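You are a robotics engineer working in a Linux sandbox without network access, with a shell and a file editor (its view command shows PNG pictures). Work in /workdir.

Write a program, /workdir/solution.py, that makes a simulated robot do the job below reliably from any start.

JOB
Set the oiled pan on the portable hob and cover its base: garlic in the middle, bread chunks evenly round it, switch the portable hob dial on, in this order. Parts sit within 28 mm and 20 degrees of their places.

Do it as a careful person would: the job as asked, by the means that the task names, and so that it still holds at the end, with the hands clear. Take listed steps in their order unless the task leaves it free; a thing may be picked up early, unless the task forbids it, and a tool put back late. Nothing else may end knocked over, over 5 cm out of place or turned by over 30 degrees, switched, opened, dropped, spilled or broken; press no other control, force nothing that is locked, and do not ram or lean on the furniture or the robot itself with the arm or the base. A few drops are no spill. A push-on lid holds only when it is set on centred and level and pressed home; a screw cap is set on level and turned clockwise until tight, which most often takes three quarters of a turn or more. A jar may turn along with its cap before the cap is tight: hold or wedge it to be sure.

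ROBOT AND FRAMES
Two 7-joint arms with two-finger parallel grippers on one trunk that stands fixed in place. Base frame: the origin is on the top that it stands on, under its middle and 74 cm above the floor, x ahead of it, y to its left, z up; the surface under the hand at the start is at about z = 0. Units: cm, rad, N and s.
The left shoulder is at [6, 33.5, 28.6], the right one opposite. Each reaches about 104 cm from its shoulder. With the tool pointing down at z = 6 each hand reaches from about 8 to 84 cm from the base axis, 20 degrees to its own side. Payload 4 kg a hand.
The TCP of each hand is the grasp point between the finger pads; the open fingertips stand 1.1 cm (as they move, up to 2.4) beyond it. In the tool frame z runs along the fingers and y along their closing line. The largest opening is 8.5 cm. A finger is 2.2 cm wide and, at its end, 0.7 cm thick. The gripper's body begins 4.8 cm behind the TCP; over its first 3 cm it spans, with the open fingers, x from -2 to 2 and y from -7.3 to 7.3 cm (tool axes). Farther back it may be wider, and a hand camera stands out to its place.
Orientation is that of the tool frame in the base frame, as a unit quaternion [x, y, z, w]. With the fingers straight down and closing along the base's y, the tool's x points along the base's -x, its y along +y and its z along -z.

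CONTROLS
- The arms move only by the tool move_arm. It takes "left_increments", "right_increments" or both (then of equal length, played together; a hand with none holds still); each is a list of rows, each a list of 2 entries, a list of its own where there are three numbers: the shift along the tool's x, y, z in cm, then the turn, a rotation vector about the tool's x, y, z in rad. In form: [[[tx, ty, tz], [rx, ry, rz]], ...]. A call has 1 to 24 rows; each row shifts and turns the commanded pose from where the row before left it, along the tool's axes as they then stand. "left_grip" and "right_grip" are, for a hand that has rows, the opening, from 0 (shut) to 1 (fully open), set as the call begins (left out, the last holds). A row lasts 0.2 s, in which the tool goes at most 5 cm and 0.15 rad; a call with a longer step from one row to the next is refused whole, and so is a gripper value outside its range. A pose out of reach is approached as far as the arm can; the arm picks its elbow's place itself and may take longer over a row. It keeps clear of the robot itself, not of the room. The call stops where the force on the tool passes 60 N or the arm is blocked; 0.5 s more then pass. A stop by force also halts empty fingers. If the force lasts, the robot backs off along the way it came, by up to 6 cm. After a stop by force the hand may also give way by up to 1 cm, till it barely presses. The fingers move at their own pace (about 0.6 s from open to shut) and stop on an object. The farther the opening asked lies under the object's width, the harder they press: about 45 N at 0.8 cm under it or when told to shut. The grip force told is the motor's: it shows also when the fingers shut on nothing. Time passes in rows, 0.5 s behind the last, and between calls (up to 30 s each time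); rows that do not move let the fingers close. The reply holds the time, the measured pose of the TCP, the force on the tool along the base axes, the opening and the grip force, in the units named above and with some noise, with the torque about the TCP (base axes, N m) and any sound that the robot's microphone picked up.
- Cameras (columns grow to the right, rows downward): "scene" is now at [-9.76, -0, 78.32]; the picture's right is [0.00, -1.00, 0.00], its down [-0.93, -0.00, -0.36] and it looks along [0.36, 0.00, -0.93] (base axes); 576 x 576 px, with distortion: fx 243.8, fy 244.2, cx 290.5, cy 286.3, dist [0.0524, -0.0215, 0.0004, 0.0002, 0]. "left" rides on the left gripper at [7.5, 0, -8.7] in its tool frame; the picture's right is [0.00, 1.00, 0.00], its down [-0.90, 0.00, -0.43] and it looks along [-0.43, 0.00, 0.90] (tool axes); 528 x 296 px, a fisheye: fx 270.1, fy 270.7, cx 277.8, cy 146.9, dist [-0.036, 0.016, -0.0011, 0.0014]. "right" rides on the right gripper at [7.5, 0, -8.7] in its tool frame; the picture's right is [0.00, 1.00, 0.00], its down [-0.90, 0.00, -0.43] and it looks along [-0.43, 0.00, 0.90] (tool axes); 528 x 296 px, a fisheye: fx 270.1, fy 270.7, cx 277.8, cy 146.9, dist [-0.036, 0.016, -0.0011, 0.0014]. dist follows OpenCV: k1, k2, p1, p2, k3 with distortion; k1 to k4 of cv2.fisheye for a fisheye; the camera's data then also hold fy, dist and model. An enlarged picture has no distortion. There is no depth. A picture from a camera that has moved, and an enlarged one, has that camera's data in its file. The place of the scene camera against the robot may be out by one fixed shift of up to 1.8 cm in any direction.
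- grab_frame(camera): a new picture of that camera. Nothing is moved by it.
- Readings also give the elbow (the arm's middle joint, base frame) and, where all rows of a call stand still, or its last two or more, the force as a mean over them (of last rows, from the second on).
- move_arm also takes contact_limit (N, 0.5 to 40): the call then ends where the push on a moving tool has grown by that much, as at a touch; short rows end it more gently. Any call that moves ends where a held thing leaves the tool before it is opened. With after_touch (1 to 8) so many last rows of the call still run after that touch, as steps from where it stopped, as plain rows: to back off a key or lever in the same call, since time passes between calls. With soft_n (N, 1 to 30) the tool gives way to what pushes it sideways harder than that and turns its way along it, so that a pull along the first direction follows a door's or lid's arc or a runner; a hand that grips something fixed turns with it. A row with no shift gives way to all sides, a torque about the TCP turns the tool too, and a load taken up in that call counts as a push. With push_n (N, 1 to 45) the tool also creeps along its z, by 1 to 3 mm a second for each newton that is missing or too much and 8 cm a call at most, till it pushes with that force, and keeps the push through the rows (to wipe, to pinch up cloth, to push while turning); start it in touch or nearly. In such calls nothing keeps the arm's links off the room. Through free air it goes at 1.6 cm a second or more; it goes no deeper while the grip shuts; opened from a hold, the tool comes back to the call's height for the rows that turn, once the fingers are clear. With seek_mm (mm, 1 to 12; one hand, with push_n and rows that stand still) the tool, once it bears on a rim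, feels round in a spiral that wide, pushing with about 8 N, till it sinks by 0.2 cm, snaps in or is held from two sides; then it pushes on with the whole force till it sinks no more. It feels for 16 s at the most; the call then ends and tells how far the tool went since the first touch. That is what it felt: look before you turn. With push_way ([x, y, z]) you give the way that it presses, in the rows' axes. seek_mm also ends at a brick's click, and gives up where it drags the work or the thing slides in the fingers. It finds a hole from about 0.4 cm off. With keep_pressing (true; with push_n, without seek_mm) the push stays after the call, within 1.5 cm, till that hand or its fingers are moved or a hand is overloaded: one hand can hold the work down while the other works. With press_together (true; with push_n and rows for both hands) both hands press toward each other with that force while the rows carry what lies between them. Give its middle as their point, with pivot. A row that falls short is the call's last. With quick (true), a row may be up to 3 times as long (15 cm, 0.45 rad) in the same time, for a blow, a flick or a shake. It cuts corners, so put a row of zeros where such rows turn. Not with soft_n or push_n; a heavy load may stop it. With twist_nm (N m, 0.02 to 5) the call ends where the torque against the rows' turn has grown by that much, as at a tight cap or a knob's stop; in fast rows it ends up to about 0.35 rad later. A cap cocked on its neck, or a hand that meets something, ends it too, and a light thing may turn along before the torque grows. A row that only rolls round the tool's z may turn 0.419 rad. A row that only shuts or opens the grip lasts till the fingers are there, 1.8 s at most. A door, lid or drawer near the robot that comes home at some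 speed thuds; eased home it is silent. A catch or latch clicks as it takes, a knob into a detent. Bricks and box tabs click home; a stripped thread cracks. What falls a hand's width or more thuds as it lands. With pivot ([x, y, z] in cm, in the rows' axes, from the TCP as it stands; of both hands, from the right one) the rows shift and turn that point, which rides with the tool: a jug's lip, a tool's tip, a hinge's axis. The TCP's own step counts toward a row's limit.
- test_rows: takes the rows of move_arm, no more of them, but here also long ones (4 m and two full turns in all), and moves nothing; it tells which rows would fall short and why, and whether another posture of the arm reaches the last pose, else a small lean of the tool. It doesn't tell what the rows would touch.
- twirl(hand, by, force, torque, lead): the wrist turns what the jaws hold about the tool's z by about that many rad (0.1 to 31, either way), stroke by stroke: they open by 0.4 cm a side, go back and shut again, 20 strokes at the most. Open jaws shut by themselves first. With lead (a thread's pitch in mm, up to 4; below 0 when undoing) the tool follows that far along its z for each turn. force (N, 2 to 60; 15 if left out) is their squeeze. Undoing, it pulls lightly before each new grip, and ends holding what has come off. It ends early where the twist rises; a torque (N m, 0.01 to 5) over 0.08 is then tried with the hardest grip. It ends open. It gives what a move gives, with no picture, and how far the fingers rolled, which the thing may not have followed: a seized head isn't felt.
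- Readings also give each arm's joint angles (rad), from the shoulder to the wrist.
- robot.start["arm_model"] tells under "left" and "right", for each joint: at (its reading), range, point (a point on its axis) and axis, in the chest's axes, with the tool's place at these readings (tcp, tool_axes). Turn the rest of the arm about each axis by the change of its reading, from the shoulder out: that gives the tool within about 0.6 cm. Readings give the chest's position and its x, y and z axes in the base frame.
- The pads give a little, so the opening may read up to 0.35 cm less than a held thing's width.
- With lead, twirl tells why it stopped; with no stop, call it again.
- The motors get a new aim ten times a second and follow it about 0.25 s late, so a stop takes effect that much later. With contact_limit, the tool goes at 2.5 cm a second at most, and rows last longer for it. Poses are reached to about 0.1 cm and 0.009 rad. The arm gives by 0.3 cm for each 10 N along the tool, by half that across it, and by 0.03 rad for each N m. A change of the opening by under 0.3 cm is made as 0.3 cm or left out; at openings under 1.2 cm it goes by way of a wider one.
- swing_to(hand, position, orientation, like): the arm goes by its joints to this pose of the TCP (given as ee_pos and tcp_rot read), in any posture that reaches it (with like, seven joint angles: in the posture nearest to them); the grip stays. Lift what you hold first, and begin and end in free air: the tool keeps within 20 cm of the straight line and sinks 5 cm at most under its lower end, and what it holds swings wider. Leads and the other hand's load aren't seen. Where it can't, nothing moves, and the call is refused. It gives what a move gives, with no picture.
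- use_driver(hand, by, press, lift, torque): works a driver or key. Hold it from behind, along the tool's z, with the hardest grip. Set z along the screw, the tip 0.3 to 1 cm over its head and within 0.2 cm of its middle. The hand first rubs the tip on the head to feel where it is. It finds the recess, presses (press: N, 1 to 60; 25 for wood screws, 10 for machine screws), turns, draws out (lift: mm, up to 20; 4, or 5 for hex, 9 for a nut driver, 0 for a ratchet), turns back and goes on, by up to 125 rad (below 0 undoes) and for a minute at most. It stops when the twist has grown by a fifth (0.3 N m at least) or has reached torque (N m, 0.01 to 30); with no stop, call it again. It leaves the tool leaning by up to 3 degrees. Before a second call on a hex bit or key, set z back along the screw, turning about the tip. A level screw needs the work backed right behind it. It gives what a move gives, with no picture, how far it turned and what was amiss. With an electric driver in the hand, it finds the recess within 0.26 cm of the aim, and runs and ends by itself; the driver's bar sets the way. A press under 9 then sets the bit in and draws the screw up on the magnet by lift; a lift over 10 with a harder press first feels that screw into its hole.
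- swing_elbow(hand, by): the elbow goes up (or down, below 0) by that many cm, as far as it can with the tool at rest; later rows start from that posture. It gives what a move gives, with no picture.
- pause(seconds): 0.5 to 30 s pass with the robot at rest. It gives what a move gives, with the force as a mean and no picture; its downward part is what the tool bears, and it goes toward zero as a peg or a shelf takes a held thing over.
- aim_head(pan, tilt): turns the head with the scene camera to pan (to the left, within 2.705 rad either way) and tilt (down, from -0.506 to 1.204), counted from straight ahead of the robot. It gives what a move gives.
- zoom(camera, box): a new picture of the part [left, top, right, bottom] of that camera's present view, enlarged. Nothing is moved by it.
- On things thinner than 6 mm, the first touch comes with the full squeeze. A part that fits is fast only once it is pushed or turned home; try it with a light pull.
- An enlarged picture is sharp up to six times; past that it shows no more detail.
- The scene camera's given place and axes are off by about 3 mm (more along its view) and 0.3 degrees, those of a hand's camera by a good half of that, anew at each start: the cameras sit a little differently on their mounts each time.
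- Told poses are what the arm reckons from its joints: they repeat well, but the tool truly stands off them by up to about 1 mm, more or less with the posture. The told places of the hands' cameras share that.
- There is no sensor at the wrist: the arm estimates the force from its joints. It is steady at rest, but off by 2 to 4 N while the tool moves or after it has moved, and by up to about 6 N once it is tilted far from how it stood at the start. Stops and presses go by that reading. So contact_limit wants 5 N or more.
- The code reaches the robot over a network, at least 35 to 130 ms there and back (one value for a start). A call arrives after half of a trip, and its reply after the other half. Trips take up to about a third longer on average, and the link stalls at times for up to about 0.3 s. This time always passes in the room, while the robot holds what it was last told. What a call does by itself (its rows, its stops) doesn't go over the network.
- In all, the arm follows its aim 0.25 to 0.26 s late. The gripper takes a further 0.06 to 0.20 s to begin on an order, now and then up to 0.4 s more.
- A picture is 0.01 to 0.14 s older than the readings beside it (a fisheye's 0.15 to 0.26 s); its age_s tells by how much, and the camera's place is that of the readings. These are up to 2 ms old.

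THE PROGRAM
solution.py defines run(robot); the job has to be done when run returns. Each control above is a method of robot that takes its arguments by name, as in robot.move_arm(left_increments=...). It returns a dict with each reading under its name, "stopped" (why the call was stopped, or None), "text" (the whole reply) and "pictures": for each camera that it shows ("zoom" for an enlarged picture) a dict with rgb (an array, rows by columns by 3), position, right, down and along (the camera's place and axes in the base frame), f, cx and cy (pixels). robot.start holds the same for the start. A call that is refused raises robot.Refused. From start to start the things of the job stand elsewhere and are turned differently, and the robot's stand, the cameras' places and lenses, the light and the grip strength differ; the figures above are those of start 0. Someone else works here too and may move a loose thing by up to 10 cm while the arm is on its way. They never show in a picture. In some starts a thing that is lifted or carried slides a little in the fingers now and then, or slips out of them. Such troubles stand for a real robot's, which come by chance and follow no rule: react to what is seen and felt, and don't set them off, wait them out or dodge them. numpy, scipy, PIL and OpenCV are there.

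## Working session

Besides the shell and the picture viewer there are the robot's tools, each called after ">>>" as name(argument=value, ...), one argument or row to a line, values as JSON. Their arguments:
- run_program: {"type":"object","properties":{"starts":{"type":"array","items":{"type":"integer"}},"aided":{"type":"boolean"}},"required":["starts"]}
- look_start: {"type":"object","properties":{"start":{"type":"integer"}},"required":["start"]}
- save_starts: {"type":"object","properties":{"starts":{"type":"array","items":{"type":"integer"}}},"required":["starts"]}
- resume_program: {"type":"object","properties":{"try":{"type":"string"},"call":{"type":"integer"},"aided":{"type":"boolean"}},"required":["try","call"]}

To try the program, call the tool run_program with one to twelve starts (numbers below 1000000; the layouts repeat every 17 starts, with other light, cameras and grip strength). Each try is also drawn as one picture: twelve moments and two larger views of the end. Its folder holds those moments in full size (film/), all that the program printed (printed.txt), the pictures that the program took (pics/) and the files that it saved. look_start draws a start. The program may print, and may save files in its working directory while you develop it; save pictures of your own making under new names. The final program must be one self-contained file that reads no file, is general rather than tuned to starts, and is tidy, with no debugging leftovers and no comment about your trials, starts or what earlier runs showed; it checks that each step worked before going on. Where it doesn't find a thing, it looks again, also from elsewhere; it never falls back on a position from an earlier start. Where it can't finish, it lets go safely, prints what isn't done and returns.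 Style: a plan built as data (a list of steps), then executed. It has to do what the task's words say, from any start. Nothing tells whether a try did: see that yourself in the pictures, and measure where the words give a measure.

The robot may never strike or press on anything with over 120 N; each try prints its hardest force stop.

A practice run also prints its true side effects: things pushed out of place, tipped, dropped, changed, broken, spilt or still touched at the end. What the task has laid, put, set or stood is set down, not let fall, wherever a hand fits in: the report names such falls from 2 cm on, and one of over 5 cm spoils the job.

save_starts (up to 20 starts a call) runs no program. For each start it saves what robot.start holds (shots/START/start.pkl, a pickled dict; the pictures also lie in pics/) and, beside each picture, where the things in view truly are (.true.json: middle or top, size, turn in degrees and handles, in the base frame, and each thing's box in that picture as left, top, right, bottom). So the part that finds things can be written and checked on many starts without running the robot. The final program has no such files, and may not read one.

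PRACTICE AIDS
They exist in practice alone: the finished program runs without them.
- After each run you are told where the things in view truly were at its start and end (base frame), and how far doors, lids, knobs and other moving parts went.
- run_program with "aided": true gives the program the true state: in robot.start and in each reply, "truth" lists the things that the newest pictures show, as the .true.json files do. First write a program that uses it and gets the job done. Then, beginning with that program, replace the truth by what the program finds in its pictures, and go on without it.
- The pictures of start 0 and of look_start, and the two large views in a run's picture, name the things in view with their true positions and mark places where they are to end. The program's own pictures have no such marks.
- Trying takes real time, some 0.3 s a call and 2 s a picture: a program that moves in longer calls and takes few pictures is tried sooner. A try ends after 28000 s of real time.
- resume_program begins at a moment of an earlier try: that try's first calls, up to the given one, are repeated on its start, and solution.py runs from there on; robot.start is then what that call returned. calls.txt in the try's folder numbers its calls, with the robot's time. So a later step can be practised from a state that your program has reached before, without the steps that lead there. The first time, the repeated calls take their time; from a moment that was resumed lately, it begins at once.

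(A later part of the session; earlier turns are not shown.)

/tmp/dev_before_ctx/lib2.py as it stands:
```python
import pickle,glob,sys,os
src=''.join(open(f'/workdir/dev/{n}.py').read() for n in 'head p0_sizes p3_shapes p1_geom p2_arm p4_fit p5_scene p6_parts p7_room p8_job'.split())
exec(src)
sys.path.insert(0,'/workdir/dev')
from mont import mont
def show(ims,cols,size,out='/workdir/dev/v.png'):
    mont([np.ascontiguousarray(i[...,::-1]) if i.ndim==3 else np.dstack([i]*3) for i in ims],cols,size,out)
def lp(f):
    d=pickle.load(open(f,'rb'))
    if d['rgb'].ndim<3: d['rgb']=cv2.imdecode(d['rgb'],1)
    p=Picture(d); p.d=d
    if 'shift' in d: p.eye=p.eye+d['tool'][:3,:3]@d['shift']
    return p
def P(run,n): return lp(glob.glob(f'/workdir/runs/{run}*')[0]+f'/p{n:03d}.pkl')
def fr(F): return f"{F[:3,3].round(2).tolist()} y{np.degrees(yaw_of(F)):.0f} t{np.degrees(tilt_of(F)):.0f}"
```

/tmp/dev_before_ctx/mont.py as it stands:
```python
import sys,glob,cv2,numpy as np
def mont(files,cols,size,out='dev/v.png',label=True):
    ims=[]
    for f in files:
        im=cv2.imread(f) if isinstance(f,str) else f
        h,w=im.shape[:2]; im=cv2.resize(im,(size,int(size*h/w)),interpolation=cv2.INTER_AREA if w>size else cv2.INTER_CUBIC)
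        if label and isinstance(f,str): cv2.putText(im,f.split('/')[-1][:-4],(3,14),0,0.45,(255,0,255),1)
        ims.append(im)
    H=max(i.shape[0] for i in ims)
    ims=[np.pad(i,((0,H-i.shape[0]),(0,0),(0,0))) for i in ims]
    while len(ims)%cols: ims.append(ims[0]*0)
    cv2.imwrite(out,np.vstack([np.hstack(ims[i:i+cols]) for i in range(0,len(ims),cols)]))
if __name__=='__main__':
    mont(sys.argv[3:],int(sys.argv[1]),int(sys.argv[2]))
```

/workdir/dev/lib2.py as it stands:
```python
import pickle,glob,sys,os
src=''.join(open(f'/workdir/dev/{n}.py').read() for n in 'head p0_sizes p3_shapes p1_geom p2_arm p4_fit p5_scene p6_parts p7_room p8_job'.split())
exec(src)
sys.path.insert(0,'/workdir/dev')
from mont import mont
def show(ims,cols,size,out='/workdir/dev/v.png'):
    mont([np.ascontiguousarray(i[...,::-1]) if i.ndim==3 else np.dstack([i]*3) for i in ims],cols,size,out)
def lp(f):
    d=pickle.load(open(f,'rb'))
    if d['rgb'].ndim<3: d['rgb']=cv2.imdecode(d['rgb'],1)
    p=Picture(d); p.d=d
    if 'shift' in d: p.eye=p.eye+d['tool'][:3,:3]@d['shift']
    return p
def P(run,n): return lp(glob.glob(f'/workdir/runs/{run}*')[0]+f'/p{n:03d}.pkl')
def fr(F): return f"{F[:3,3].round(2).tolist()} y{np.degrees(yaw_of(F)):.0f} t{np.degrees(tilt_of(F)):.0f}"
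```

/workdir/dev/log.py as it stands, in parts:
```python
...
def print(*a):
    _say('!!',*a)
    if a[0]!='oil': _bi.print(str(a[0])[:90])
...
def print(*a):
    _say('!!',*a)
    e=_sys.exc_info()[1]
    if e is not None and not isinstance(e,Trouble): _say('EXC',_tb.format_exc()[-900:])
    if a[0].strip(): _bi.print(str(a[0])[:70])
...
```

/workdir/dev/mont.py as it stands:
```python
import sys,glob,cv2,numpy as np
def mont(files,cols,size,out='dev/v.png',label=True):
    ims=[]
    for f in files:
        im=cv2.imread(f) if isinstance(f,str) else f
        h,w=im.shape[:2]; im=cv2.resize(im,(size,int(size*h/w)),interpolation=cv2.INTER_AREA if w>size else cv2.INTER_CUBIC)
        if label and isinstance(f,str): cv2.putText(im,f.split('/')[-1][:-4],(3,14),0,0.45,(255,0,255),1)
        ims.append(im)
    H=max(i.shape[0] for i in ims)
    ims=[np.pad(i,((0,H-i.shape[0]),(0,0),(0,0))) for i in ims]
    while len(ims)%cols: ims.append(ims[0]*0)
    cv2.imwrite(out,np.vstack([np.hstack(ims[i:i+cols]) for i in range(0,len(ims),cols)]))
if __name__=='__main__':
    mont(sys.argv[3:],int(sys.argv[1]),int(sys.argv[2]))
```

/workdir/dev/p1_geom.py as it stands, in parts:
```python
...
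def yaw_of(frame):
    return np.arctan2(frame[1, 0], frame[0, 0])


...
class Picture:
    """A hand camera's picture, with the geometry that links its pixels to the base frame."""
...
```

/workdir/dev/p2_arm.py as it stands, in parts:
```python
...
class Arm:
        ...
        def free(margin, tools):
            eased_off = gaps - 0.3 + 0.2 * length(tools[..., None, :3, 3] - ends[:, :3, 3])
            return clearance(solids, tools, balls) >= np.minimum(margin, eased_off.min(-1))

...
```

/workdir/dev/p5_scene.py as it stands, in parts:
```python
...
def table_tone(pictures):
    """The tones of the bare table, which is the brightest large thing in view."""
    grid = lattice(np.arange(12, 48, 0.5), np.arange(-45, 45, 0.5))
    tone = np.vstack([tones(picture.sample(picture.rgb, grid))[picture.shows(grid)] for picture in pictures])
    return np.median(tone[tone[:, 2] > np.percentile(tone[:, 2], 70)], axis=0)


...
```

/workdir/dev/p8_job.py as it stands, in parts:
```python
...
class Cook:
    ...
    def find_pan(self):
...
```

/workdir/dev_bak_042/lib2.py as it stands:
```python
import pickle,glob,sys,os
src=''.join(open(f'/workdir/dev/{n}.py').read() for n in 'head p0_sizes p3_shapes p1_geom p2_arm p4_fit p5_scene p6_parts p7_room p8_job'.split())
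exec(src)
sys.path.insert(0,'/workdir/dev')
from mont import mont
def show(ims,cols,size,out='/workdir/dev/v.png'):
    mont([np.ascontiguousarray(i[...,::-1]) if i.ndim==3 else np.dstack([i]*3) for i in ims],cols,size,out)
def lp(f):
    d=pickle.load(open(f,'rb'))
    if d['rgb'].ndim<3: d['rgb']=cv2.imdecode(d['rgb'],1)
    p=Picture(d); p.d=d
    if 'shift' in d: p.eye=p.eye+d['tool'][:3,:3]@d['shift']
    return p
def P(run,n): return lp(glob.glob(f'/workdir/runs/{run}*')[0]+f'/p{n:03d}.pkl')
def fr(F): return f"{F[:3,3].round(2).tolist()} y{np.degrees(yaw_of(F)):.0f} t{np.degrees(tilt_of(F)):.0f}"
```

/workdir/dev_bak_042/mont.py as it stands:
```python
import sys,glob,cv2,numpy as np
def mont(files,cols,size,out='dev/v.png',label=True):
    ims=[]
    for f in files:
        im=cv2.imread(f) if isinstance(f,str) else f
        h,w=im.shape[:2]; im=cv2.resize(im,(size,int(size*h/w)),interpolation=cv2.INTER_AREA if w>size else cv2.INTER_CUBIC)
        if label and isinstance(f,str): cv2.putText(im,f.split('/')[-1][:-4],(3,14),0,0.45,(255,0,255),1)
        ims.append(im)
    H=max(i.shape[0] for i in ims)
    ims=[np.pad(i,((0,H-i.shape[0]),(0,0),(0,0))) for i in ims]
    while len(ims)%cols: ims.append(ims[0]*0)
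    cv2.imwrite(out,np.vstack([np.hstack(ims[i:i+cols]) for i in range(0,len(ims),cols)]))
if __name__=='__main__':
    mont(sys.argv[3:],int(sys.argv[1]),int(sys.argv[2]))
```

View /workdir/runs/062_start1037/film.png

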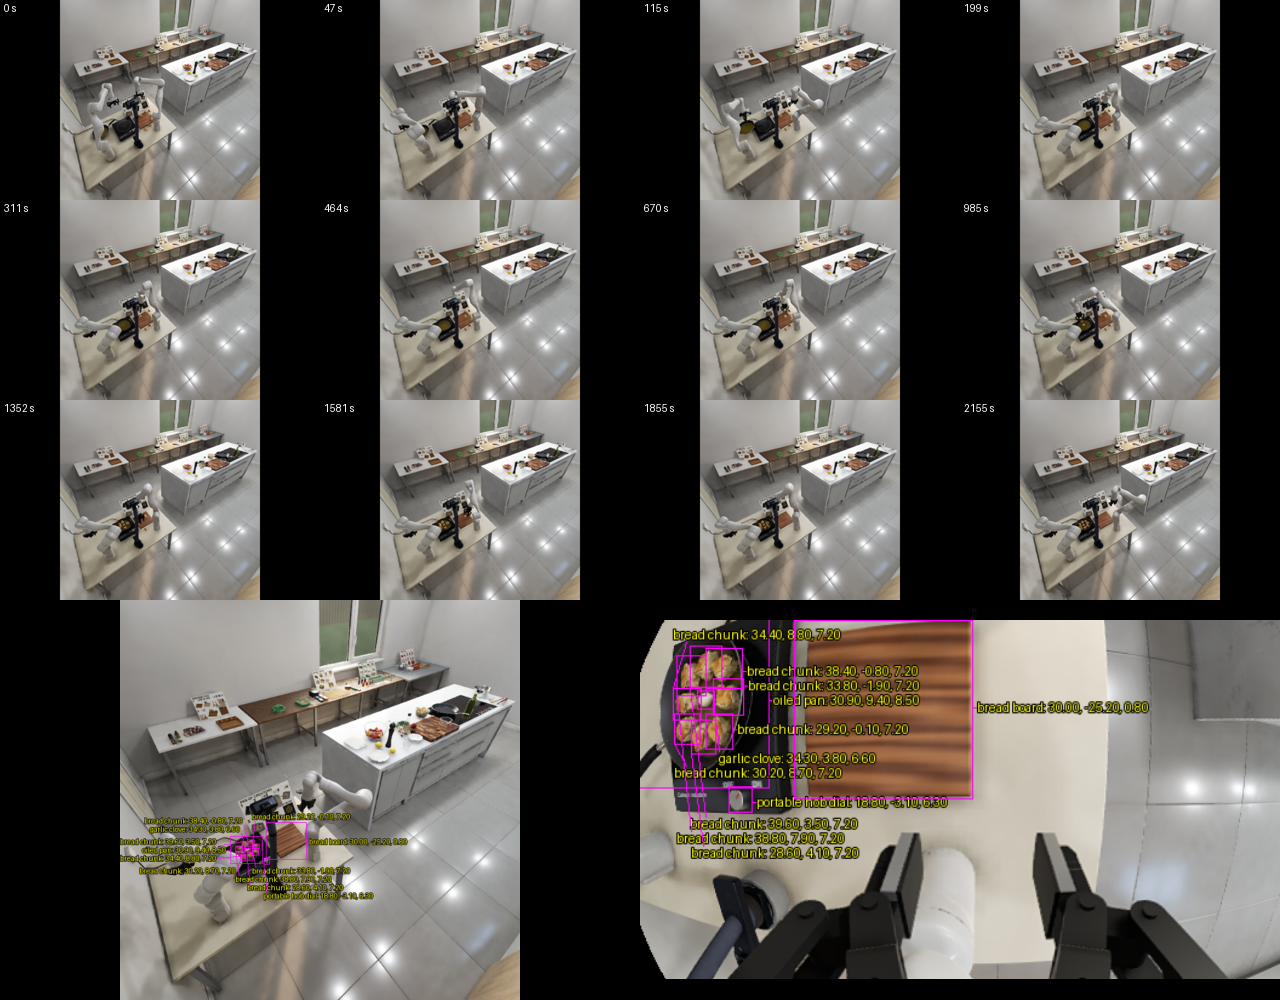

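>>> run_program(
  starts=[1038,1039,1040,1041,1042,1043,1044,1045],
)

```text
start 1038: the program ran to its end; ended at 848 s after 480 calls; force stops 0; side effects: none; picture: runs/063_start1038/film.png
truly, at the start (base frame, cm): oiled pan middle [34.7, 34.1, 3.3], turned -70.0 degrees; garlic clove middle [44.0, -13.5, 2.5], turned -6.0 degrees; bread chunk middle [33.0, -20.5, 3.1], turned -23.0 degrees; bread chunk middle [19.0, -12.6, 1.5], turned 0.0 degrees; bread chunk middle [35.6, -12.4, 3.1], turned -6.0 degrees; bread chunk middle [21.5, -34.0, 1.5], turned -66.0 degrees; bread chunk middle [32.2, -36.7, 1.5], turned 136.0 degrees; bread chunk middle [21.0, -19.4, 1.5], turned -107.0 degrees; bread chunk middle [43.1, -19.8, 3.1], turned 91.0 degrees; bread chunk middle [40.5, -34.7, 1.5], turned -66.0 degrees; portable hob dial middle [23.8, 1.9, 6.3], turned to 0.0 degrees (shut 0.0, open 90.0); leaflet middle [59.6, -26.4, 13.3], turned -88.0 degrees; bread board middle [35.3, -20.0, 0.8], turned -90.0 degrees
truly, at the end (base frame, cm): oiled pan middle [35.5, 14.2, 8.5], turned -149.0 degrees; garlic clove middle [38.7, 8.8, 6.6], turned -91.0 degrees; bread chunk middle [43.0, 4.2, 7.2], turned -49.0 degrees; bread chunk middle [38.7, 3.9, 7.2], turned -88.0 degrees; bread chunk middle [43.4, 13.3, 7.2], turned 47.0 degrees; bread chunk middle [33.3, 9.1, 7.2], turned 179.0 degrees; bread chunk middle [38.9, 14.4, 7.2], turned 92.0 degrees; bread chunk middle [34.3, 4.6, 7.2], turned -134.0 degrees; bread chunk middle [34.5, 13.4, 7.2], turned 136.0 degrees; bread chunk middle [44.4, 8.7, 7.2], turned 2.0 degrees; portable hob dial middle [23.8, 1.9, 6.3], turned to 90.0 degrees (shut 0.0, open 90.0); bread board middle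 [35.3, -20.0, 0.8], turned -90.0 degrees
truly, parts that move: portable hob dial turns from 0 (shut) to 90 (open) degrees: 0 at the start, 0 to 90 on the way, 90 at the end
Done: the pan is on the hob with its base covered, and the hob is on.

start 1039: the program ran to its end; ended at 1430 s after 775 calls; force stops 0; side effects: none; picture: runs/063_start1039/film.png
truly, at the start (base frame, cm): oiled pan middle [32.3, 36.4, 3.3], turned -73.0 degrees; garlic clove middle [33.0, -24.1, 2.5], turned -78.0 degrees; bread chunk middle [23.8, -24.9, 3.1], turned 137.0 degrees; bread chunk middle [22.1, -32.8, 2.3], turned -168.0 degrees; bread chunk middle [35.2, -15.0, 3.1], turned -3.0 degrees; bread chunk middle [44.2, -36.6, 1.5], turned 25.0 degrees; bread chunk middle [35.6, -30.3, 3.1], turned -1.0 degrees; bread chunk middle [42.2, -7.8, 2.1], turned -45.0 degrees; bread chunk middle [18.0, -11.6, 1.5], turned 170.0 degrees; bread chunk middle [26.5, -14.8, 3.1], turned 2.0 degrees; portable hob dial middle [23.8, 1.9, 6.3], turned to 0.0 degrees (shut 0.0, open 90.0); leaflet middle [61.9, -19.6, 13.3], turned -89.0 degrees; bread board middle [35.3, -22.6, 0.8], turned -87.0 degrees
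truly, at the end (base frame, cm): oiled pan middle [36.2, 13.8, 8.5], turned -151.0 degrees; garlic clove middle [39.5, 8.3, 6.6], turned -90.0 degrees; bread chunk middle [39.2, 2.5, 7.2], turned -93.0 degrees; bread chunk middle [35.6, 13.1, 7.2], turned 134.0 degrees; bread chunk middle [40.0, 13.7, 7.2], turned 89.0 degrees; bread chunk middle [44.4, 12.3, 7.2], turned 45.0 degrees; bread chunk middle [34.1, 8.6, 7.2], turned 176.0 degrees; bread chunk middle [34.7, 4.1, 7.2], turned -134.0 degrees; bread chunk middle [45.2, 7.9, 7.2], turned 5.0 degrees; bread chunk middle [43.7, 3.3, 7.2], turned -47.0 degrees; portable hob dial middle [23.8, 1.9, 6.3], turned to 90.0 degrees (shut 0.0, open 90.0); bread board middle [35.3, -22.6, 0.8], turned -87.0 degrees
truly, parts that move: portable hob dial turns from 0 (shut) to 90 (open) degrees: 0 at the start, 0 to 90 on the way, 90 at the end
lay a garlic clove in place 0: the fingers found no garlic clove
lay a bread chunk in place 2: the right arm ended 23.2 cm and 1.09 rad short (stopped in row 5 (right hand): the held thing left the tool; the commanded pose is now the measured one)
Done: the pan is on the hob with its base covered, and the hob is on.

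start 1040: the program ran to its end; ended at 1063 s after 535 calls; force stops 0; side effects: none; picture: runs/063_start1040/film.png
truly, at the start (base frame, cm): oiled pan middle [34.5, 46.7, 3.3], turned -133.0 degrees; garlic clove middle [23.1, -1.2, 0.8], turned 176.0 degrees; bread chunk middle [39.8, -30.7, 1.5], turned -115.0 degrees; bread chunk middle [24.1, -22.1, 3.1], turned 164.0 degrees; bread chunk middle [35.3, -7.5, 3.1], turned -6.0 degrees; bread chunk middle [49.7, -8.0, 2.0], turned 6.0 degrees; bread chunk middle [34.9, -22.7, 3.1], turned -4.0 degrees; bread chunk middle [19.1, -9.7, 1.5], turned -107.0 degrees; bread chunk middle [42.8, -14.9, 3.1], turned 91.0 degrees; bread chunk middle [32.1, -29.5, 1.5], turned -66.0 degrees; portable hob dial middle [23.8, 6.9, 6.3], turned to 0.0 degrees (shut 0.0, open 90.0); leaflet middle [62.4, -16.6, 13.3], turned -90.0 degrees; bread board middle [35.0, -15.1, 0.8], turned -90.0 degrees
truly, at the end (base frame, cm): oiled pan middle [35.4, 19.5, 8.5], turned -152.0 degrees; garlic clove middle [38.6, 14.1, 6.6], turned -93.0 degrees; bread chunk middle [38.3, 8.4, 7.2], turned -92.0 degrees; bread chunk middle [33.7, 9.9, 7.2], turned -135.0 degrees; bread chunk middle [34.5, 18.5, 7.2], turned 133.0 degrees; bread chunk middle [44.1, 13.6, 7.2], turned -3.0 degrees; bread chunk middle [33.0, 14.3, 7.2], turned -179.0 degrees; bread chunk middle [39.0, 19.6, 7.2], turned 85.0 degrees; bread chunk middle [43.4, 18.0, 7.2], turned 44.0 degrees; bread chunk middle [42.6, 9.2, 7.2], turned -46.0 degrees; portable hob dial middle [23.8, 6.9, 6.3], turned to 90.0 degrees (shut 0.0, open 90.0); bread board middle [35.0, -15.1, 0.8], turned -90.0 degrees
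truly, parts that move: portable hob dial turns from 0 (shut) to 90 (open) degrees: 0 at the start, 0 to 90 on the way, 90 at the end
Done: the pan is on the hob with its base covered, and the hob is on.

start 1041: the program ran to its end; ended at 1085 s after 600 calls; force stops 0; side effects: none; picture: runs/063_start1041/film.png
truly, at the start (base frame, cm): oiled pan middle [38.0, 36.0, 3.3], turned 60.0 degrees; garlic clove middle [21.0, -17.0, 0.9], turned 97.0 degrees; bread chunk middle [37.9, -7.2, 3.1], turned -143.0 degrees; bread chunk middle [23.8, -36.4, 1.5], turned 83.0 degrees; bread chunk middle [33.5, -36.5, 1.5], turned -89.0 degrees; bread chunk middle [40.8, -35.8, 1.5], turned -124.0 degrees; bread chunk middle [36.5, -26.2, 3.1], turned -9.0 degrees; bread chunk middle [31.5, -18.2, 3.1], turned -38.0 degrees; bread chunk middle [44.9, -19.1, 3.1], turned 86.0 degrees; bread chunk middle [26.2, -7.2, 3.1], turned 169.0 degrees; portable hob dial middle [23.8, 1.9, 6.3], turned to 0.0 degrees (shut 0.0, open 90.0); leaflet middle [62.5, -26.0, 13.3], turned -91.0 degrees; bread board middle [37.2, -18.6, 0.8], turned -94.0 degrees
truly, at the end (base frame, cm): oiled pan middle [35.8, 13.7, 8.5], turned -149.0 degrees; garlic clove middle [39.2, 8.3, 6.6], turned -90.0 degrees; bread chunk middle [43.5, 3.5, 7.2], turned -43.0 degrees; bread chunk middle [39.1, 2.7, 7.2], turned -86.0 degrees; bread chunk middle [39.3, 14.0, 7.2], turned 89.0 degrees; bread chunk middle [35.0, 13.2, 7.2], turned 138.0 degrees; bread chunk middle [44.6, 8.1, 7.2], turned 1.0 degrees; bread chunk middle [33.6, 8.5, 7.2], turned -180.0 degrees; bread chunk middle [43.7, 12.7, 7.2], turned 47.0 degrees; bread chunk middle [34.6, 4.0, 7.2],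 turned -130.0 degrees; portable hob dial middle [23.8, 1.9, 6.3], turned to 90.0 degrees (shut 0.0, open 90.0); bread board middle [37.2, -18.6, 0.8], turned -94.0 degrees
truly, parts that move: portable hob dial turns from 0 (shut) to 90 (open) degrees: 0 at the start, 0 to 90 on the way, 90 at the end
lay a bread chunk in place 4: the fingers found no bread chunk
Done: the pan is on the hob with its base covered, and the hob is on.

start 1042: the program ran to its end; ended at 973 s after 553 calls; force stops 0; side effects: none; picture: runs/063_start1042/film.png
truly, at the start (base frame, cm): oiled pan middle [44.5, 51.3, 3.3], turned 154.0 degrees; garlic clove middle [19.2, -17.9, 0.9], turned 115.0 degrees; bread chunk middle [29.5, -21.4, 3.1], turned 65.0 degrees; bread chunk middle [35.9, -29.4, 1.5], turned -58.0 degrees; bread chunk middle [37.0, -7.3, 3.1], turned -7.0 degrees; bread chunk middle [27.7, -31.7, 1.5], turned 78.0 degrees; bread chunk middle [36.4, -22.5, 3.1], turned -6.0 degrees; bread chunk middle [44.5, -7.1, 3.1], turned -38.0 degrees; bread chunk middle [17.7, -11.9, 1.5], turned 5.0 degrees; bread chunk middle [48.3, -29.5, 1.5], turned 27.0 degrees; portable hob dial middle [23.8, 6.9, 6.3], turned to 0.0 degrees (shut 0.0, open 90.0); leaflet middle [62.4, -16.6, 13.3], turned -90.0 degrees; bread board middle [36.6, -14.9, 0.8], turned -91.0 degrees
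truly, at the end (base frame, cm): oiled pan middle [35.8, 18.6, 8.5], turned -150.0 degrees; garlic clove middle [39.1, 13.2, 6.6], turned -90.0 degrees; bread chunk middle [34.8, 8.6, 7.2], turned -127.0 degrees; bread chunk middle [44.8, 13.1, 7.2], turned -3.0 degrees; bread chunk middle [34.9, 17.7, 7.2], turned 136.0 degrees; bread chunk middle [33.8, 13.3, 7.2], turned -178.0 degrees; bread chunk middle [39.1, 7.6, 7.2], turned -92.0 degrees; bread chunk middle [43.7, 17.5, 7.2], turned 47.0 degrees; bread chunk middle [39.3, 18.1, 7.2], turned 91.0 degrees; bread chunk middle [43.4, 8.4, 7.2], turned -43.0 degrees; portable hob dial middle [23.8, 6.9, 6.3], turned to 90.0 degrees (shut 0.0, open 90.0); bread board middle [36.6, -14.9, 0.8], turned -91.0 degrees
truly, parts that move: portable hob dial turns from 0 (shut) to 90 (open) degrees: 0 at the start, 0 to 90 on the way, 90 at the end
lay a bread chunk in place 8: the bread chunk has slipped
Done: the pan is on the hob with its base covered, and the hob is on.

start 1043: the program ran to its end; ended at 1003 s after 560 calls; force stops 0; side effects: none; picture: runs/063_start1043/film.png
truly, at the start (base frame, cm): oiled pan middle [41.7, 39.6, 3.3], turned 94.0 degrees; garlic clove middle [30.0, -24.3, 2.5], turned 152.0 degrees; bread chunk middle [47.5, -23.9, 3.1], turned -44.0 degrees; bread chunk middle [30.3, -39.8, 3.1], turned -164.0 degrees; bread chunk middle [37.1, -21.7, 3.1], turned -5.0 degrees; bread chunk middle [28.1, -31.2, 3.1], turned -69.0 degrees; bread chunk middle [28.8, -46.7, 1.5], turned 16.0 degrees; bread chunk middle [42.0, -45.5, 1.5], turned 101.0 degrees; bread chunk middle [17.8, -37.1, 1.5], turned 135.0 degrees; bread chunk middle [19.2, -28.0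, 1.5], turned -48.0 degrees; portable hob dial middle [23.8, -8.1, 6.3], turned to 0.0 degrees (shut 0.0, open 90.0); leaflet middle [62.4, -31.6, 13.3], turned -90.0 degrees; bread board middle [37.0, -29.3, 0.8], turned -89.0 degrees
truly, at the end (base frame, cm): oiled pan middle [35.7, 3.6, 8.5], turned -150.0 degrees; garlic clove middle [39.1, -1.8, 6.6], turned -91.0 degrees; bread chunk middle [43.6, 2.6, 7.2], turned 44.0 degrees; bread chunk middle [33.4, -1.5, 7.2], turned 176.0 degrees; bread chunk middle [35.0, 3.0, 7.2], turned 133.0 degrees; bread chunk middle [44.7, -1.9, 7.2], turned 0.0 degrees; bread chunk middle [39.2, 3.9, 7.2], turned 91.0 degrees; bread chunk middle [38.9, -7.3, 7.2], turned -89.0 degrees; bread chunk middle [43.3, -6.4, 7.2], turned -45.0 degrees; bread chunk middle [34.3, -5.8, 7.2], turned -132.0 degrees; portable hob dial middle [23.8, -8.1, 6.3], turned to 90.0 degrees (shut 0.0, open 90.0); bread board middle [37.0, -29.3, 0.8], turned -89.0 degrees
truly, parts that move: portable hob dial turns from 0 (shut) to 90 (open) degrees: 0 at the start, 0 to 90 on the way, 90 at the end
lay a bread chunk in place 8: the fingers found no bread chunk
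Done: the pan is on the hob with its base covered, and the hob is on.

start 1044: the program ran to its end; ended at 1233 s after 693 calls; force stops 0; side effects: none; picture: runs/063_start1044/film.png
truly, at the start (base frame, cm): oiled pan middle [36.1, 42.5, 3.3], turned -120.0 degrees; garlic clove middle [46.5, -7.2, 2.5], turned 12.0 degrees; bread chunk middle [22.0, -34.4, 1.5], turned -118.0 degrees; bread chunk middle [33.6, -29.6, 3.1], turned 4.0 degrees; bread chunk middle [32.0, -37.4, 1.5], turned -154.0 degrees; bread chunk middle [19.6, -6.8, 1.5], turned -172.0 degrees; bread chunk middle [18.8, -26.3, 1.5], turned -64.0 degrees; bread chunk middle [42.6, -36.2, 1.5], turned -168.0 degrees; bread chunk middle [43.5, -18.9, 3.1], turned 94.0 degrees; bread chunk middle [47.4, -26.6, 3.1], turned 108.0 degrees; portable hob dial middle [23.8, 1.9, 6.3], turned to 0.0 degrees (shut 0.0, open 90.0); leaflet middle [62.4, -21.6, 13.3], turned -90.0 degrees; bread board middle [35.7, -19.5, 0.8], turned -87.0 degrees
truly, at the end (base frame, cm): oiled pan middle [37.7, 13.5, 8.5], turned -157.0 degrees; garlic clove middle [40.4, 7.9, 6.6], turned -98.0 degrees; bread chunk middle [34.7, 8.6, 7.2], turned 167.0 degrees; bread chunk middle [45.7, 6.8, 7.2], turned -7.0 degrees; bread chunk middle [39.4, 2.0, 7.2], turned -100.0 degrees; bread chunk middle [44.0, 2.6, 7.2], turned -53.0 degrees; bread chunk middle [35.1, 4.3, 7.2], turned -141.0 degrees; bread chunk middle [41.3, 13.2, 7.2], turned 81.0 degrees; bread chunk middle [36.7, 12.8, 7.2], turned 130.0 degrees; bread chunk middle [45.6, 11.1, 7.2], turned 42.0 degrees; portable hob dial middle [23.8, 1.9, 6.3], turned to 88.9 degrees (shut 0.0, open 90.0); bread board middle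 [35.7, -19.5, 0.8], turned -87.0 degrees
truly, parts that move: portable hob dial turns from 0 (shut) to 90 (open) degrees: 0 at the start, 0 to 88.9 on the way, 88.9 at the end
lay a bread chunk in place 1: the bread chunk has slipped
lay a bread chunk in place 1: the bread chunk has slipped
Done: the pan is on the hob with its base covered, and the hob is on.

start 1045: the program ran to its end; ended at 1800 s after 958 calls; force stops 0; side effects: none; picture: runs/063_start1045/film.png
truly, at the start (base frame, cm): oiled pan middle [39.0, 43.9, 3.3], turned 49.0 degrees; garlic clove middle [21.6, -24.3, 0.9], turned 50.0 degrees; bread chunk middle [24.1, -9.3, 3.1], turned -58.0 degrees; bread chunk middle [38.0, -29.2, 1.5], turned 22.0 degrees; bread chunk middle [35.3, -7.5, 3.1], turned -6.0 degrees; bread chunk middle [20.3, -17.0, 1.5], turned 100.0 degrees; bread chunk middle [32.3, -31.3, 1.5], turned 32.0 degrees; bread chunk middle [50.8, -8.5, 1.2], turned -167.0 degrees; bread chunk middle [42.8, -14.9, 3.1], turned 91.0 degrees; bread chunk middle [18.9, 0.7, 1.5], turned 83.0 degrees; portable hob dial middle [23.8, 6.9, 6.3], turned to 0.0 degrees (shut 0.0, open 90.0); leaflet middle [62.4, -16.6, 13.3], turned -90.0 degrees; bread board middle [35.0, -15.1, 0.8], turned -90.0 degrees
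truly, at the end (base frame, cm): oiled pan middle [35.3, 19.1, 8.5], turned -151.0 degrees; garlic clove middle [38.8, 13.5, 6.6], turned -88.0 degrees; bread chunk middle [44.3, 13.5, 7.2], turned -3.0 degrees; bread chunk middle [38.5, 8.1, 7.2], turned -90.0 degrees; bread chunk middle [33.7, 12.9, 7.2], turned -172.0 degrees; bread chunk middle [34.5, 8.8, 7.2], turned -132.0 degrees; bread chunk middle [38.8, 19.0, 7.2], turned 89.0 degrees; bread chunk middle [43.2, 8.8, 7.2], turned -43.0 degrees; bread chunk middle [43.2, 17.9, 7.2], turned 47.0 degrees; bread chunk middle [33.9, 17.5, 7.2], turned 139.0 degrees; portable hob dial middle [23.8, 6.9, 6.3], turned to 90.0 degrees (shut 0.0, open 90.0); bread board middle [35.0, -15.1, 0.8], turned -90.0 degrees
truly, parts that move: portable hob dial turns from 0 (shut) to 90 (open) degrees: 0 at the start, 0 to 90 on the way, 90 at the end
lay a bread chunk in place 4: a bread chunk is not where it was seen
lay a bread chunk in place 6: the bread chunk has slipped
lay a bread chunk in place 8: the bread chunk has slipped
lay a bread chunk in place 8: the bread chunk has slipped
Done: the pan is on the hob with its base covered, and the hob is on.
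```

```bash
cd /workdir
cat > dev/meas.py <<'E'
import numpy as np,sys
# start: dial, pan(x,y,yaw), garlic(x,y,yaw), chunks
R={
1029:((23.8,1.9),(35.8,13.7,-149),(39.2,8.2,-90),[(39.2,2.8,-90),(34.5,4.2,-132),(43.7,3.9,-43),(34.9,13.0,136),(33.6,8.6,178),(44.7,8.3,2),(39.5,14.1,88),(43.9,12.5,47)]),
1030:((23.8,-8.1),(35.6,3.7,-150),(38.9,-1.6,-88),[(34.8,3.1,134),(39.1,4.2,89),(33.2,-1.5,-180),(44.4,-1.9,-3),(38.8,-7.2,-91),(43.4,-6.4,-43),(43.4,2.7,47),(34.2,-5.8,-134)]),
1031:((23.8,1.9),(36.3,13.7,-153),(39.4,8.1,-91),[(44.8,7.7,-1),(43.4,3.1,-45),(34.8,4.1,-133),(44.1,12.3,41),(39.1,2.6,-90),(39.5,13.0,83),(35.2,12.7,133),(33.6,8.3,180)]),
1032:((23.8,6.9),(35.5,18.5,-148),(39.0,13.1,-89),[(34.4,8.9,-132),(38.9,7.6,-85),(43.4,17.8,49),(34.6,17.7,138),(38.9,18.6,93),(43.3,8.5,-41),(33.9,13.1,179),(44.4,13.3,0)]),
1033:((18.8,1.9),(30.4,13.7,-148),(34.0,8.3,-88),[(29.6,13.0,138),(38.9,8.3,1),(29.4,4.0,-132),(33.9,13.8,93),(34.0,2.8,-88),(38.6,3.8,-43),(38.6,12.7,46),(28.2,8.2,-176)]),
1034:((23.8,-3.1),(35.2,9.2,-146),(38.9,4.0,-87),[(33.9,3.6,-175),(38.6,9.5,90),(34.3,8.1,139),(43.2,8.7,53),(44.4,4.3,4),(34.6,-0.8,-131),(43.5,-0.5,-39),(39.2,-1.5,-88)]),
1035:((23.8,1.9),(35.4,13.6,-150),(38.9,7.9,-90),[(34.4,12.8,137),(33.8,3.9,-132),(38.4,2.4,-93),(44.0,8.0,-4),(38.7,13.6,92),(42.7,3.2,-43),(43.2,12.4,46),(33.0,8.1,179)]),
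1036:((23.8,1.9),(36.0,14.0,-152),(39.0,8.6,-94),[(33.2,8.7,-179),(39.2,14.0,86),(34.7,13.2,134),(44.6,8.1,0),(34.0,4.4,-135),(43.0,3.5,-47),(43.5,12.6,48),(38.6,2.7,-94)]),
1037:((18.8,-3.1),(30.9,9.4,-151),(34.3,3.8,-92),[(38.4,-0.8,-47),(33.8,-1.9,-97),(30.2,8.7,134),(34.4,8.8,90),(39.6,3.5,-1),(38.8,7.9,41),(29.2,-0.1,-140),(28.6,4.1,174)]),
1038:((23.8,1.9),(35.5,14.2,-149),(38.7,8.8,-91),[(43.0,4.2,-49),(38.7,3.9,-88),(43.4,13.3,47),(33.3,9.1,179),(38.9,14.4,92),(34.3,4.6,-134),(34.5,13.4,136),(44.4,8.7,2)]),
1039:((23.8,1.9),(36.2,13.8,-151),(39.5,8.3,-90),[(39.2,2.5,-93),(35.6,13.1,134),(40.0,13.7,89),(44.4,12.3,45),(34.1,8.6,176),(34.7,4.1,-134),(45.2,7.9,5),(43.7,3.3,-47)]),
1040:((23.8,6.9),(35.4,19.5,-152),(38.6,14.1,-93),[(38.3,8.4,-92),(33.7,9.9,-135),(34.5,18.5,133),(44.1,13.6,-3),(33.0,14.3,-179),(39.0,19.6,85),(43.4,18.0,44),(42.6,9.2,-46)]),
1041:((23.8,1.9),(35.8,13.7,-149),(39.2,8.3,-90),[(43.5,3.5,-43),(39.1,2.7,-86),(39.3,14.0,89),(35.0,13.2,138),(44.6,8.1,1),(33.6,8.5,-180),(43.7,12.7,47),(34.6,4.0,-130)]),
1042:((23.8,6.9),(35.8,18.6,-150),(39.1,13.2,-90),[(34.8,8.6,-127),(44.8,13.1,-3),(34.9,17.7,136),(33.8,13.3,-178),(39.1,7.6,-92),(43.7,17.5,47),(39.3,18.1,91),(43.4,8.4,-43)]),
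1043:((23.8,-8.1),(35.7,3.6,-150),(39.1,-1.8,-91),[(43.6,2.6,44),(33.4,-1.5,176),(35.0,3.0,133),(44.7,-1.9,0),(39.2,3.9,91),(38.9,-7.3,-89),(43.3,-6.4,-45),(34.3,-5.8,-132)]),
1044:((23.8,1.9),(37.7,13.5,-157),(40.4,7.9,-98),[(34.7,8.6,167),(45.7,6.8,-7),(39.4,2.0,-100),(44.0,2.6,-53),(35.1,4.3,-141),(41.3,13.2,81),(36.7,12.8,130),(45.6,11.1,42)]),
1045:((23.8,6.9),(35.3,19.1,-151),(38.8,13.5,-88),[(44.3,13.5,-3),(38.5,8.1,-90),(33.7,12.9,-172),(34.5,8.8,-132),(38.8,19.0,89),(43.2,8.8,-43),(43.2,17.9,47),(33.9,17.5,139)]),
}
h=lambda a:np.array([np.cos(np.radians(a)),np.sin(np.radians(a))]); w=lambda a:abs((a+180)%360-180); n=np.linalg.norm
def measure(R):
  for s,(d,p,g,C) in R.items():
    ring=np.add(d,(15,6.5)); c=p[:2]-6.4*h(p[2]-90); out=f'{s} pan {n(c-ring):.1f} cm {w(p[2]+150):.0f} deg'
    for name,o,t in (('from pan',c,p[2]+150),('from hob',ring,0)):
        e=[(n(g[:2]-o),w(g[2]+90-t))]; ks=set()
        for q in C:
            k=round((np.degrees(np.arctan2(*(q[:2]-o)[::-1]))-t)/45)%8; ks.add(k); e.append((n(q[:2]-o-5.8*h(45*k+t)),w(q[2]-45*k-t)))
        out+=f' | {name}: {max(x[0] for x in e):.1f} cm {max(x[1] for x in e):.0f} deg, {len(ks)} places'
    print(out)
if __name__=='__main__': measure(R)
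E
python dev/meas.py; grep -n -i -e swing_to -e pause runs/063_start1044/calls.txt | head -5; ls runs/063_start1044/film
```

```text
1029 pan 0.3 cm 1 deg | from pan: 0.8 cm 3 deg, 8 places | from hob: 1.0 cm 3 deg, 8 places
1030 pan 0.2 cm 0 deg | from pan: 0.8 cm 3 deg, 8 places | from hob: 0.9 cm 3 deg, 8 places
1031 pan 0.6 cm 3 deg | from pan: 0.8 cm 5 deg, 8 places | from hob: 1.4 cm 7 deg, 8 places
1032 pan 0.3 cm 2 deg | from pan: 0.8 cm 3 deg, 8 places | from hob: 0.9 cm 5 deg, 8 places
1033 pan 0.1 cm 2 deg | from pan: 0.9 cm 2 deg, 8 places | from hob: 0.9 cm 4 deg, 8 places
1034 pan 0.5 cm 4 deg | from pan: 0.9 cm 4 deg, 8 places | from hob: 1.2 cm 8 deg, 8 places
1035 pan 0.4 cm 0 deg | from pan: 0.8 cm 4 deg, 8 places | from hob: 1.1 cm 4 deg, 8 places
1036 pan 0.2 cm 2 deg | from pan: 0.8 cm 5 deg, 8 places | from hob: 0.8 cm 4 deg, 8 places
1037 pan 0.5 cm 1 deg | from pan: 0.9 cm 6 deg, 8 places | from hob: 1.3 cm 7 deg, 8 places
1038 pan 0.3 cm 1 deg | from pan: 1.0 cm 5 deg, 8 places | from hob: 1.3 cm 4 deg, 8 places
1039 pan 0.5 cm 1 deg | from pan: 0.9 cm 6 deg, 8 places | from hob: 1.5 cm 5 deg, 8 places
1040 pan 0.6 cm 2 deg | from pan: 0.8 cm 3 deg, 8 places | from hob: 1.2 cm 5 deg, 8 places
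1041 pan 0.3 cm 1 deg | from pan: 1.0 cm 4 deg, 8 places | from hob: 1.0 cm 5 deg, 8 places
1042 pan 0.4 cm 0 deg | from pan: 0.8 cm 8 deg, 8 places | from hob: 1.2 cm 8 deg, 8 places
1043 pan 0.4 cm 0 deg | from pan: 0.9 cm 4 deg, 8 places | from hob: 0.8 cm 4 deg, 8 places
1044 pan 1.6 cm 7 deg | from pan: 0.8 cm 6 deg, 8 places | from hob: 2.9 cm 42 deg, 7 places
1045 pan 0.4 cm 1 deg | from pan: 1.3 cm 9 deg, 8 places | from hob: 0.9 cm 8 deg, 8 places
2:2 12.2 s swing_to
4:4 22.9 s swing_to
414:414 771.9 s swing_to
00_0s.png
01_40s.png
02_98s.png
03_145s.png
04_211s.png
05_297s.png
06_369s.png
07_522s.png
08_657s.png
09_910s.png
10_1067s.png
11_1233s.png
```

```bash
cd /workdir && ls runs/063_start1044/pics | grep -v json | head -60 | tr '\n' ' '; echo; ls runs/063_start1044/pics | wc -l; cat $(ls runs/063_start1044/pics/*.json | sed -n 5p) | head -c 700; echo; sed -n 40,85p runs/063_start1044/calls.txt | tr '\n' ';'; grep -n "def find_pan" -A24 dev/p5_scene.py
```

```text
000_left.png 000_right.png 000_scene.png 010_right.png 014_right.png 017_zoom.png 023_zoom.png 026_right.png 027_zoom.png 029_right.png 030_zoom.png 033_right.png 034_zoom.png 036_right.png 037_zoom.png 041_left.png 043_left.png 046_left.png 048_left.png 053_left.png 055_left.png 071_right.png 073_right.png 076_zoom.png 078_zoom.png 082_zoom.png 114_zoom.png 117_zoom.png 121_zoom.png 141_zoom.png 143_zoom.png 147_zoom.png 150_zoom.png 174_zoom.png 175_zoom.png 181_right.png 184_right.png 186_right.png 187_zoom.png 189_right.png 190_zoom.png 192_right.png 193_zoom.png 196_right.png 197_zoom.png 199_right.png 200_zoom.png 203_right.png 204_zoom.png 206_zoom.png 208_zoom.png 210_zoom.png 214_zoom.png 219_zoom.png 305_zoom.png 306_zoom.png 313_right.png 317_right.png 320_right.png 321_zoom.png 
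260
{"position": [28.56, -8.1, 43.45], "right": [-0.0026, -1.0, 0.0023], "down": [-0.9422, 0.0032, 0.3349], "along": [-0.3349, -0.0013, -0.9422], "f": 270.1, "cx": 277.8, "cy": 146.9, "fy": 270.7, "dist": [-0.036, 0.016, -0.0011, 0.0014], "model": "fisheye", "age_s": 0.239}
40 105.8 s move_arm;41 108.1 s move_arm;42 108.2 s grab_frame;43 110.5 s move_arm;44 110.6 s grab_frame;45 112.2 s move_arm;46 113.3 s move_arm;47 118.7 s move_arm;48 120.8 s move_arm;49 122.2 s move_arm;50 123.8 s move_arm;51 125.5 s move_arm;52 131.0 s move_arm;53 131.8 s move_arm;54 137.3 s move_arm;55 138.8 s move_arm;56 138.9 s grab_frame;57 141.5 s move_arm;58 141.5 s grab_frame;59 145.4 s move_arm;60 145.4 s zoom;61 147.8 s move_arm;62 147.9 s zoom;63 179.4 s move_arm;64 183.8 s move_arm;65 183.9 s zoom;66 185.3 s move_arm;67 187.5 s move_arm;68 188.9 s move_arm;69 190.2 s move_arm;70 191.6 s move_arm;71 192.3 s move_arm;72 193.1 s move_arm;73 194.4 s move_arm;74 195.8 s move_arm;75 197.2 s move_arm;76 198.5 s move_arm;77 199.9 s move_arm;78 201.2 s move_arm;79 202.6 s move_arm;80 203.9 s move_arm;81 205.3 s move_arm;82 206.6 s move_arm;83 208.0 s move_arm;84 209.3 s move_arm;85 210.7 s move_arm;71:def find_pan(pictures, white, near, reach):
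72-    """The frame under the middle of the pan's base, with x along its handle."""
73-    oil, oily = find_oil(pictures, white, near, reach)
74-    pan, dark = match(pictures, lambda rgb: 1 - ramp(rgb[..., 1], 45, 80),
75-                      lambda x, y: rim_of(abs(y), 0, 1.0, 2.4) * (abs(x - 19) < 4),
76-                      24, oil[:3, 3] + (HANDLE[:, 2].mean() - PAN_FLOOR) * UP, 0, 0.25, turns(180))
77-    return raised(pan, near[2] - pan[2, 3]) if oily > 0.3 and dark > 0.25 else None
78-
79-
80-def find_board(pictures, white):
81-    """The frame on the middle of the board's top."""
82-    def search(near, reach, step, yaws):
83-        return match(pictures, lambda rgb: ramp(tones(rgb, white)[..., 0], 0.1, 0.3),
84-                     lambda x, y: rim_of(np.maximum(abs(x), abs(y)), BOARD_HALF - 2, BOARD_HALF, BOARD_HALF + 2),
85-                     20, near, reach, step, yaws)
86-
87-    board, _ = search(np.array([35, -15, BOARD_TOP]), 40, 0.5, turns(72)[:18])
88-    board, brown = search(board[:3, 3], 1.2, 0.15, yaw_of(board) + np.linspace(-0.06, 0.06, 13))
89-    return board if brown > 0.35 else None
90-
91-
92-def find_leaflet(pictures):
93-    """The frame at the middle of the leaflet's foot, z up its face: the sloping plane on which the pictures agree."""
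94-    face = np.roll(lattice(np.arange(-70, 50, 0.25), np.arange(0.5, 9, 0.25)), 1, axis=-1)
95-    window = np.ones(int(8 * LEAFLET_HALF))
```

```bash
cd /workdir && cat > dev/k5.py <<'E'
exec(open('/workdir/dev/lib2.py').read())
import json
def load(f):
    d=json.load(open(f[:-4]+'.json')); d['rgb']=cv2.imread(f)[:185,:,::-1].copy(); return Picture(d)
for run,ring in (('063_start1044',(38.8,8.4)),('062_start1034',(38.8,3.4)),('063_start1040',(38.8,13.4))):
    fs=sorted(glob.glob(f'/workdir/runs/{run}/pics/*_right.png')); V={f:load(f) for f in fs}
    white=table_tone([V[f] for f in fs[3:7]]); out=[]
    for a,b in zip(fs,fs[1:]):
        A,B=V[a],V[b]
        if 17<A.eye[0]-B.eye[0]<23 and abs(A.eye[1]-ring[1])<1.5 and abs(B.eye[1]-ring[1])<1.5:
            F=find_pan([A,B],white,np.array([*ring,5.2]),4); out.append(f"{a[-13:-10]}: "+('none' if F is None else f"{(F[:2,3]-ring).round(1)} {np.degrees(yaw_of(F))-120:.0f}"))
    print(run,' | '.join(out))
E
python dev/k5.py
```

```text
063_start1044 071: [ 1.6 -0.6] -8 | 181: [ 1.6 -0.7] -8 | 313: [ 1.4 -0.8] -8 | 707: [ 1.5 -0.9] -8
062_start1034 071: [0.3 0.6] 4 | 035: [0.3 0.6] 4 | 134: [0.3 0.6] 4 | 216: [0.3 0.6] 4 | 343: [0.3 0.6] 4 | 154: [0.3 0.6] 4 | 312: [0.3 0.6] 4 | 449: [0.3 0.6] 4 | 521: [0.3 0.6] 4 | 707: [0.3 0.6] 4 | 809: [0.3 0.6] 4 | 882: [0.3 0.6] 4
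063_start1040 071: [-0.1  0.8] -2 | 545: [-0.2  0.8] -2
```

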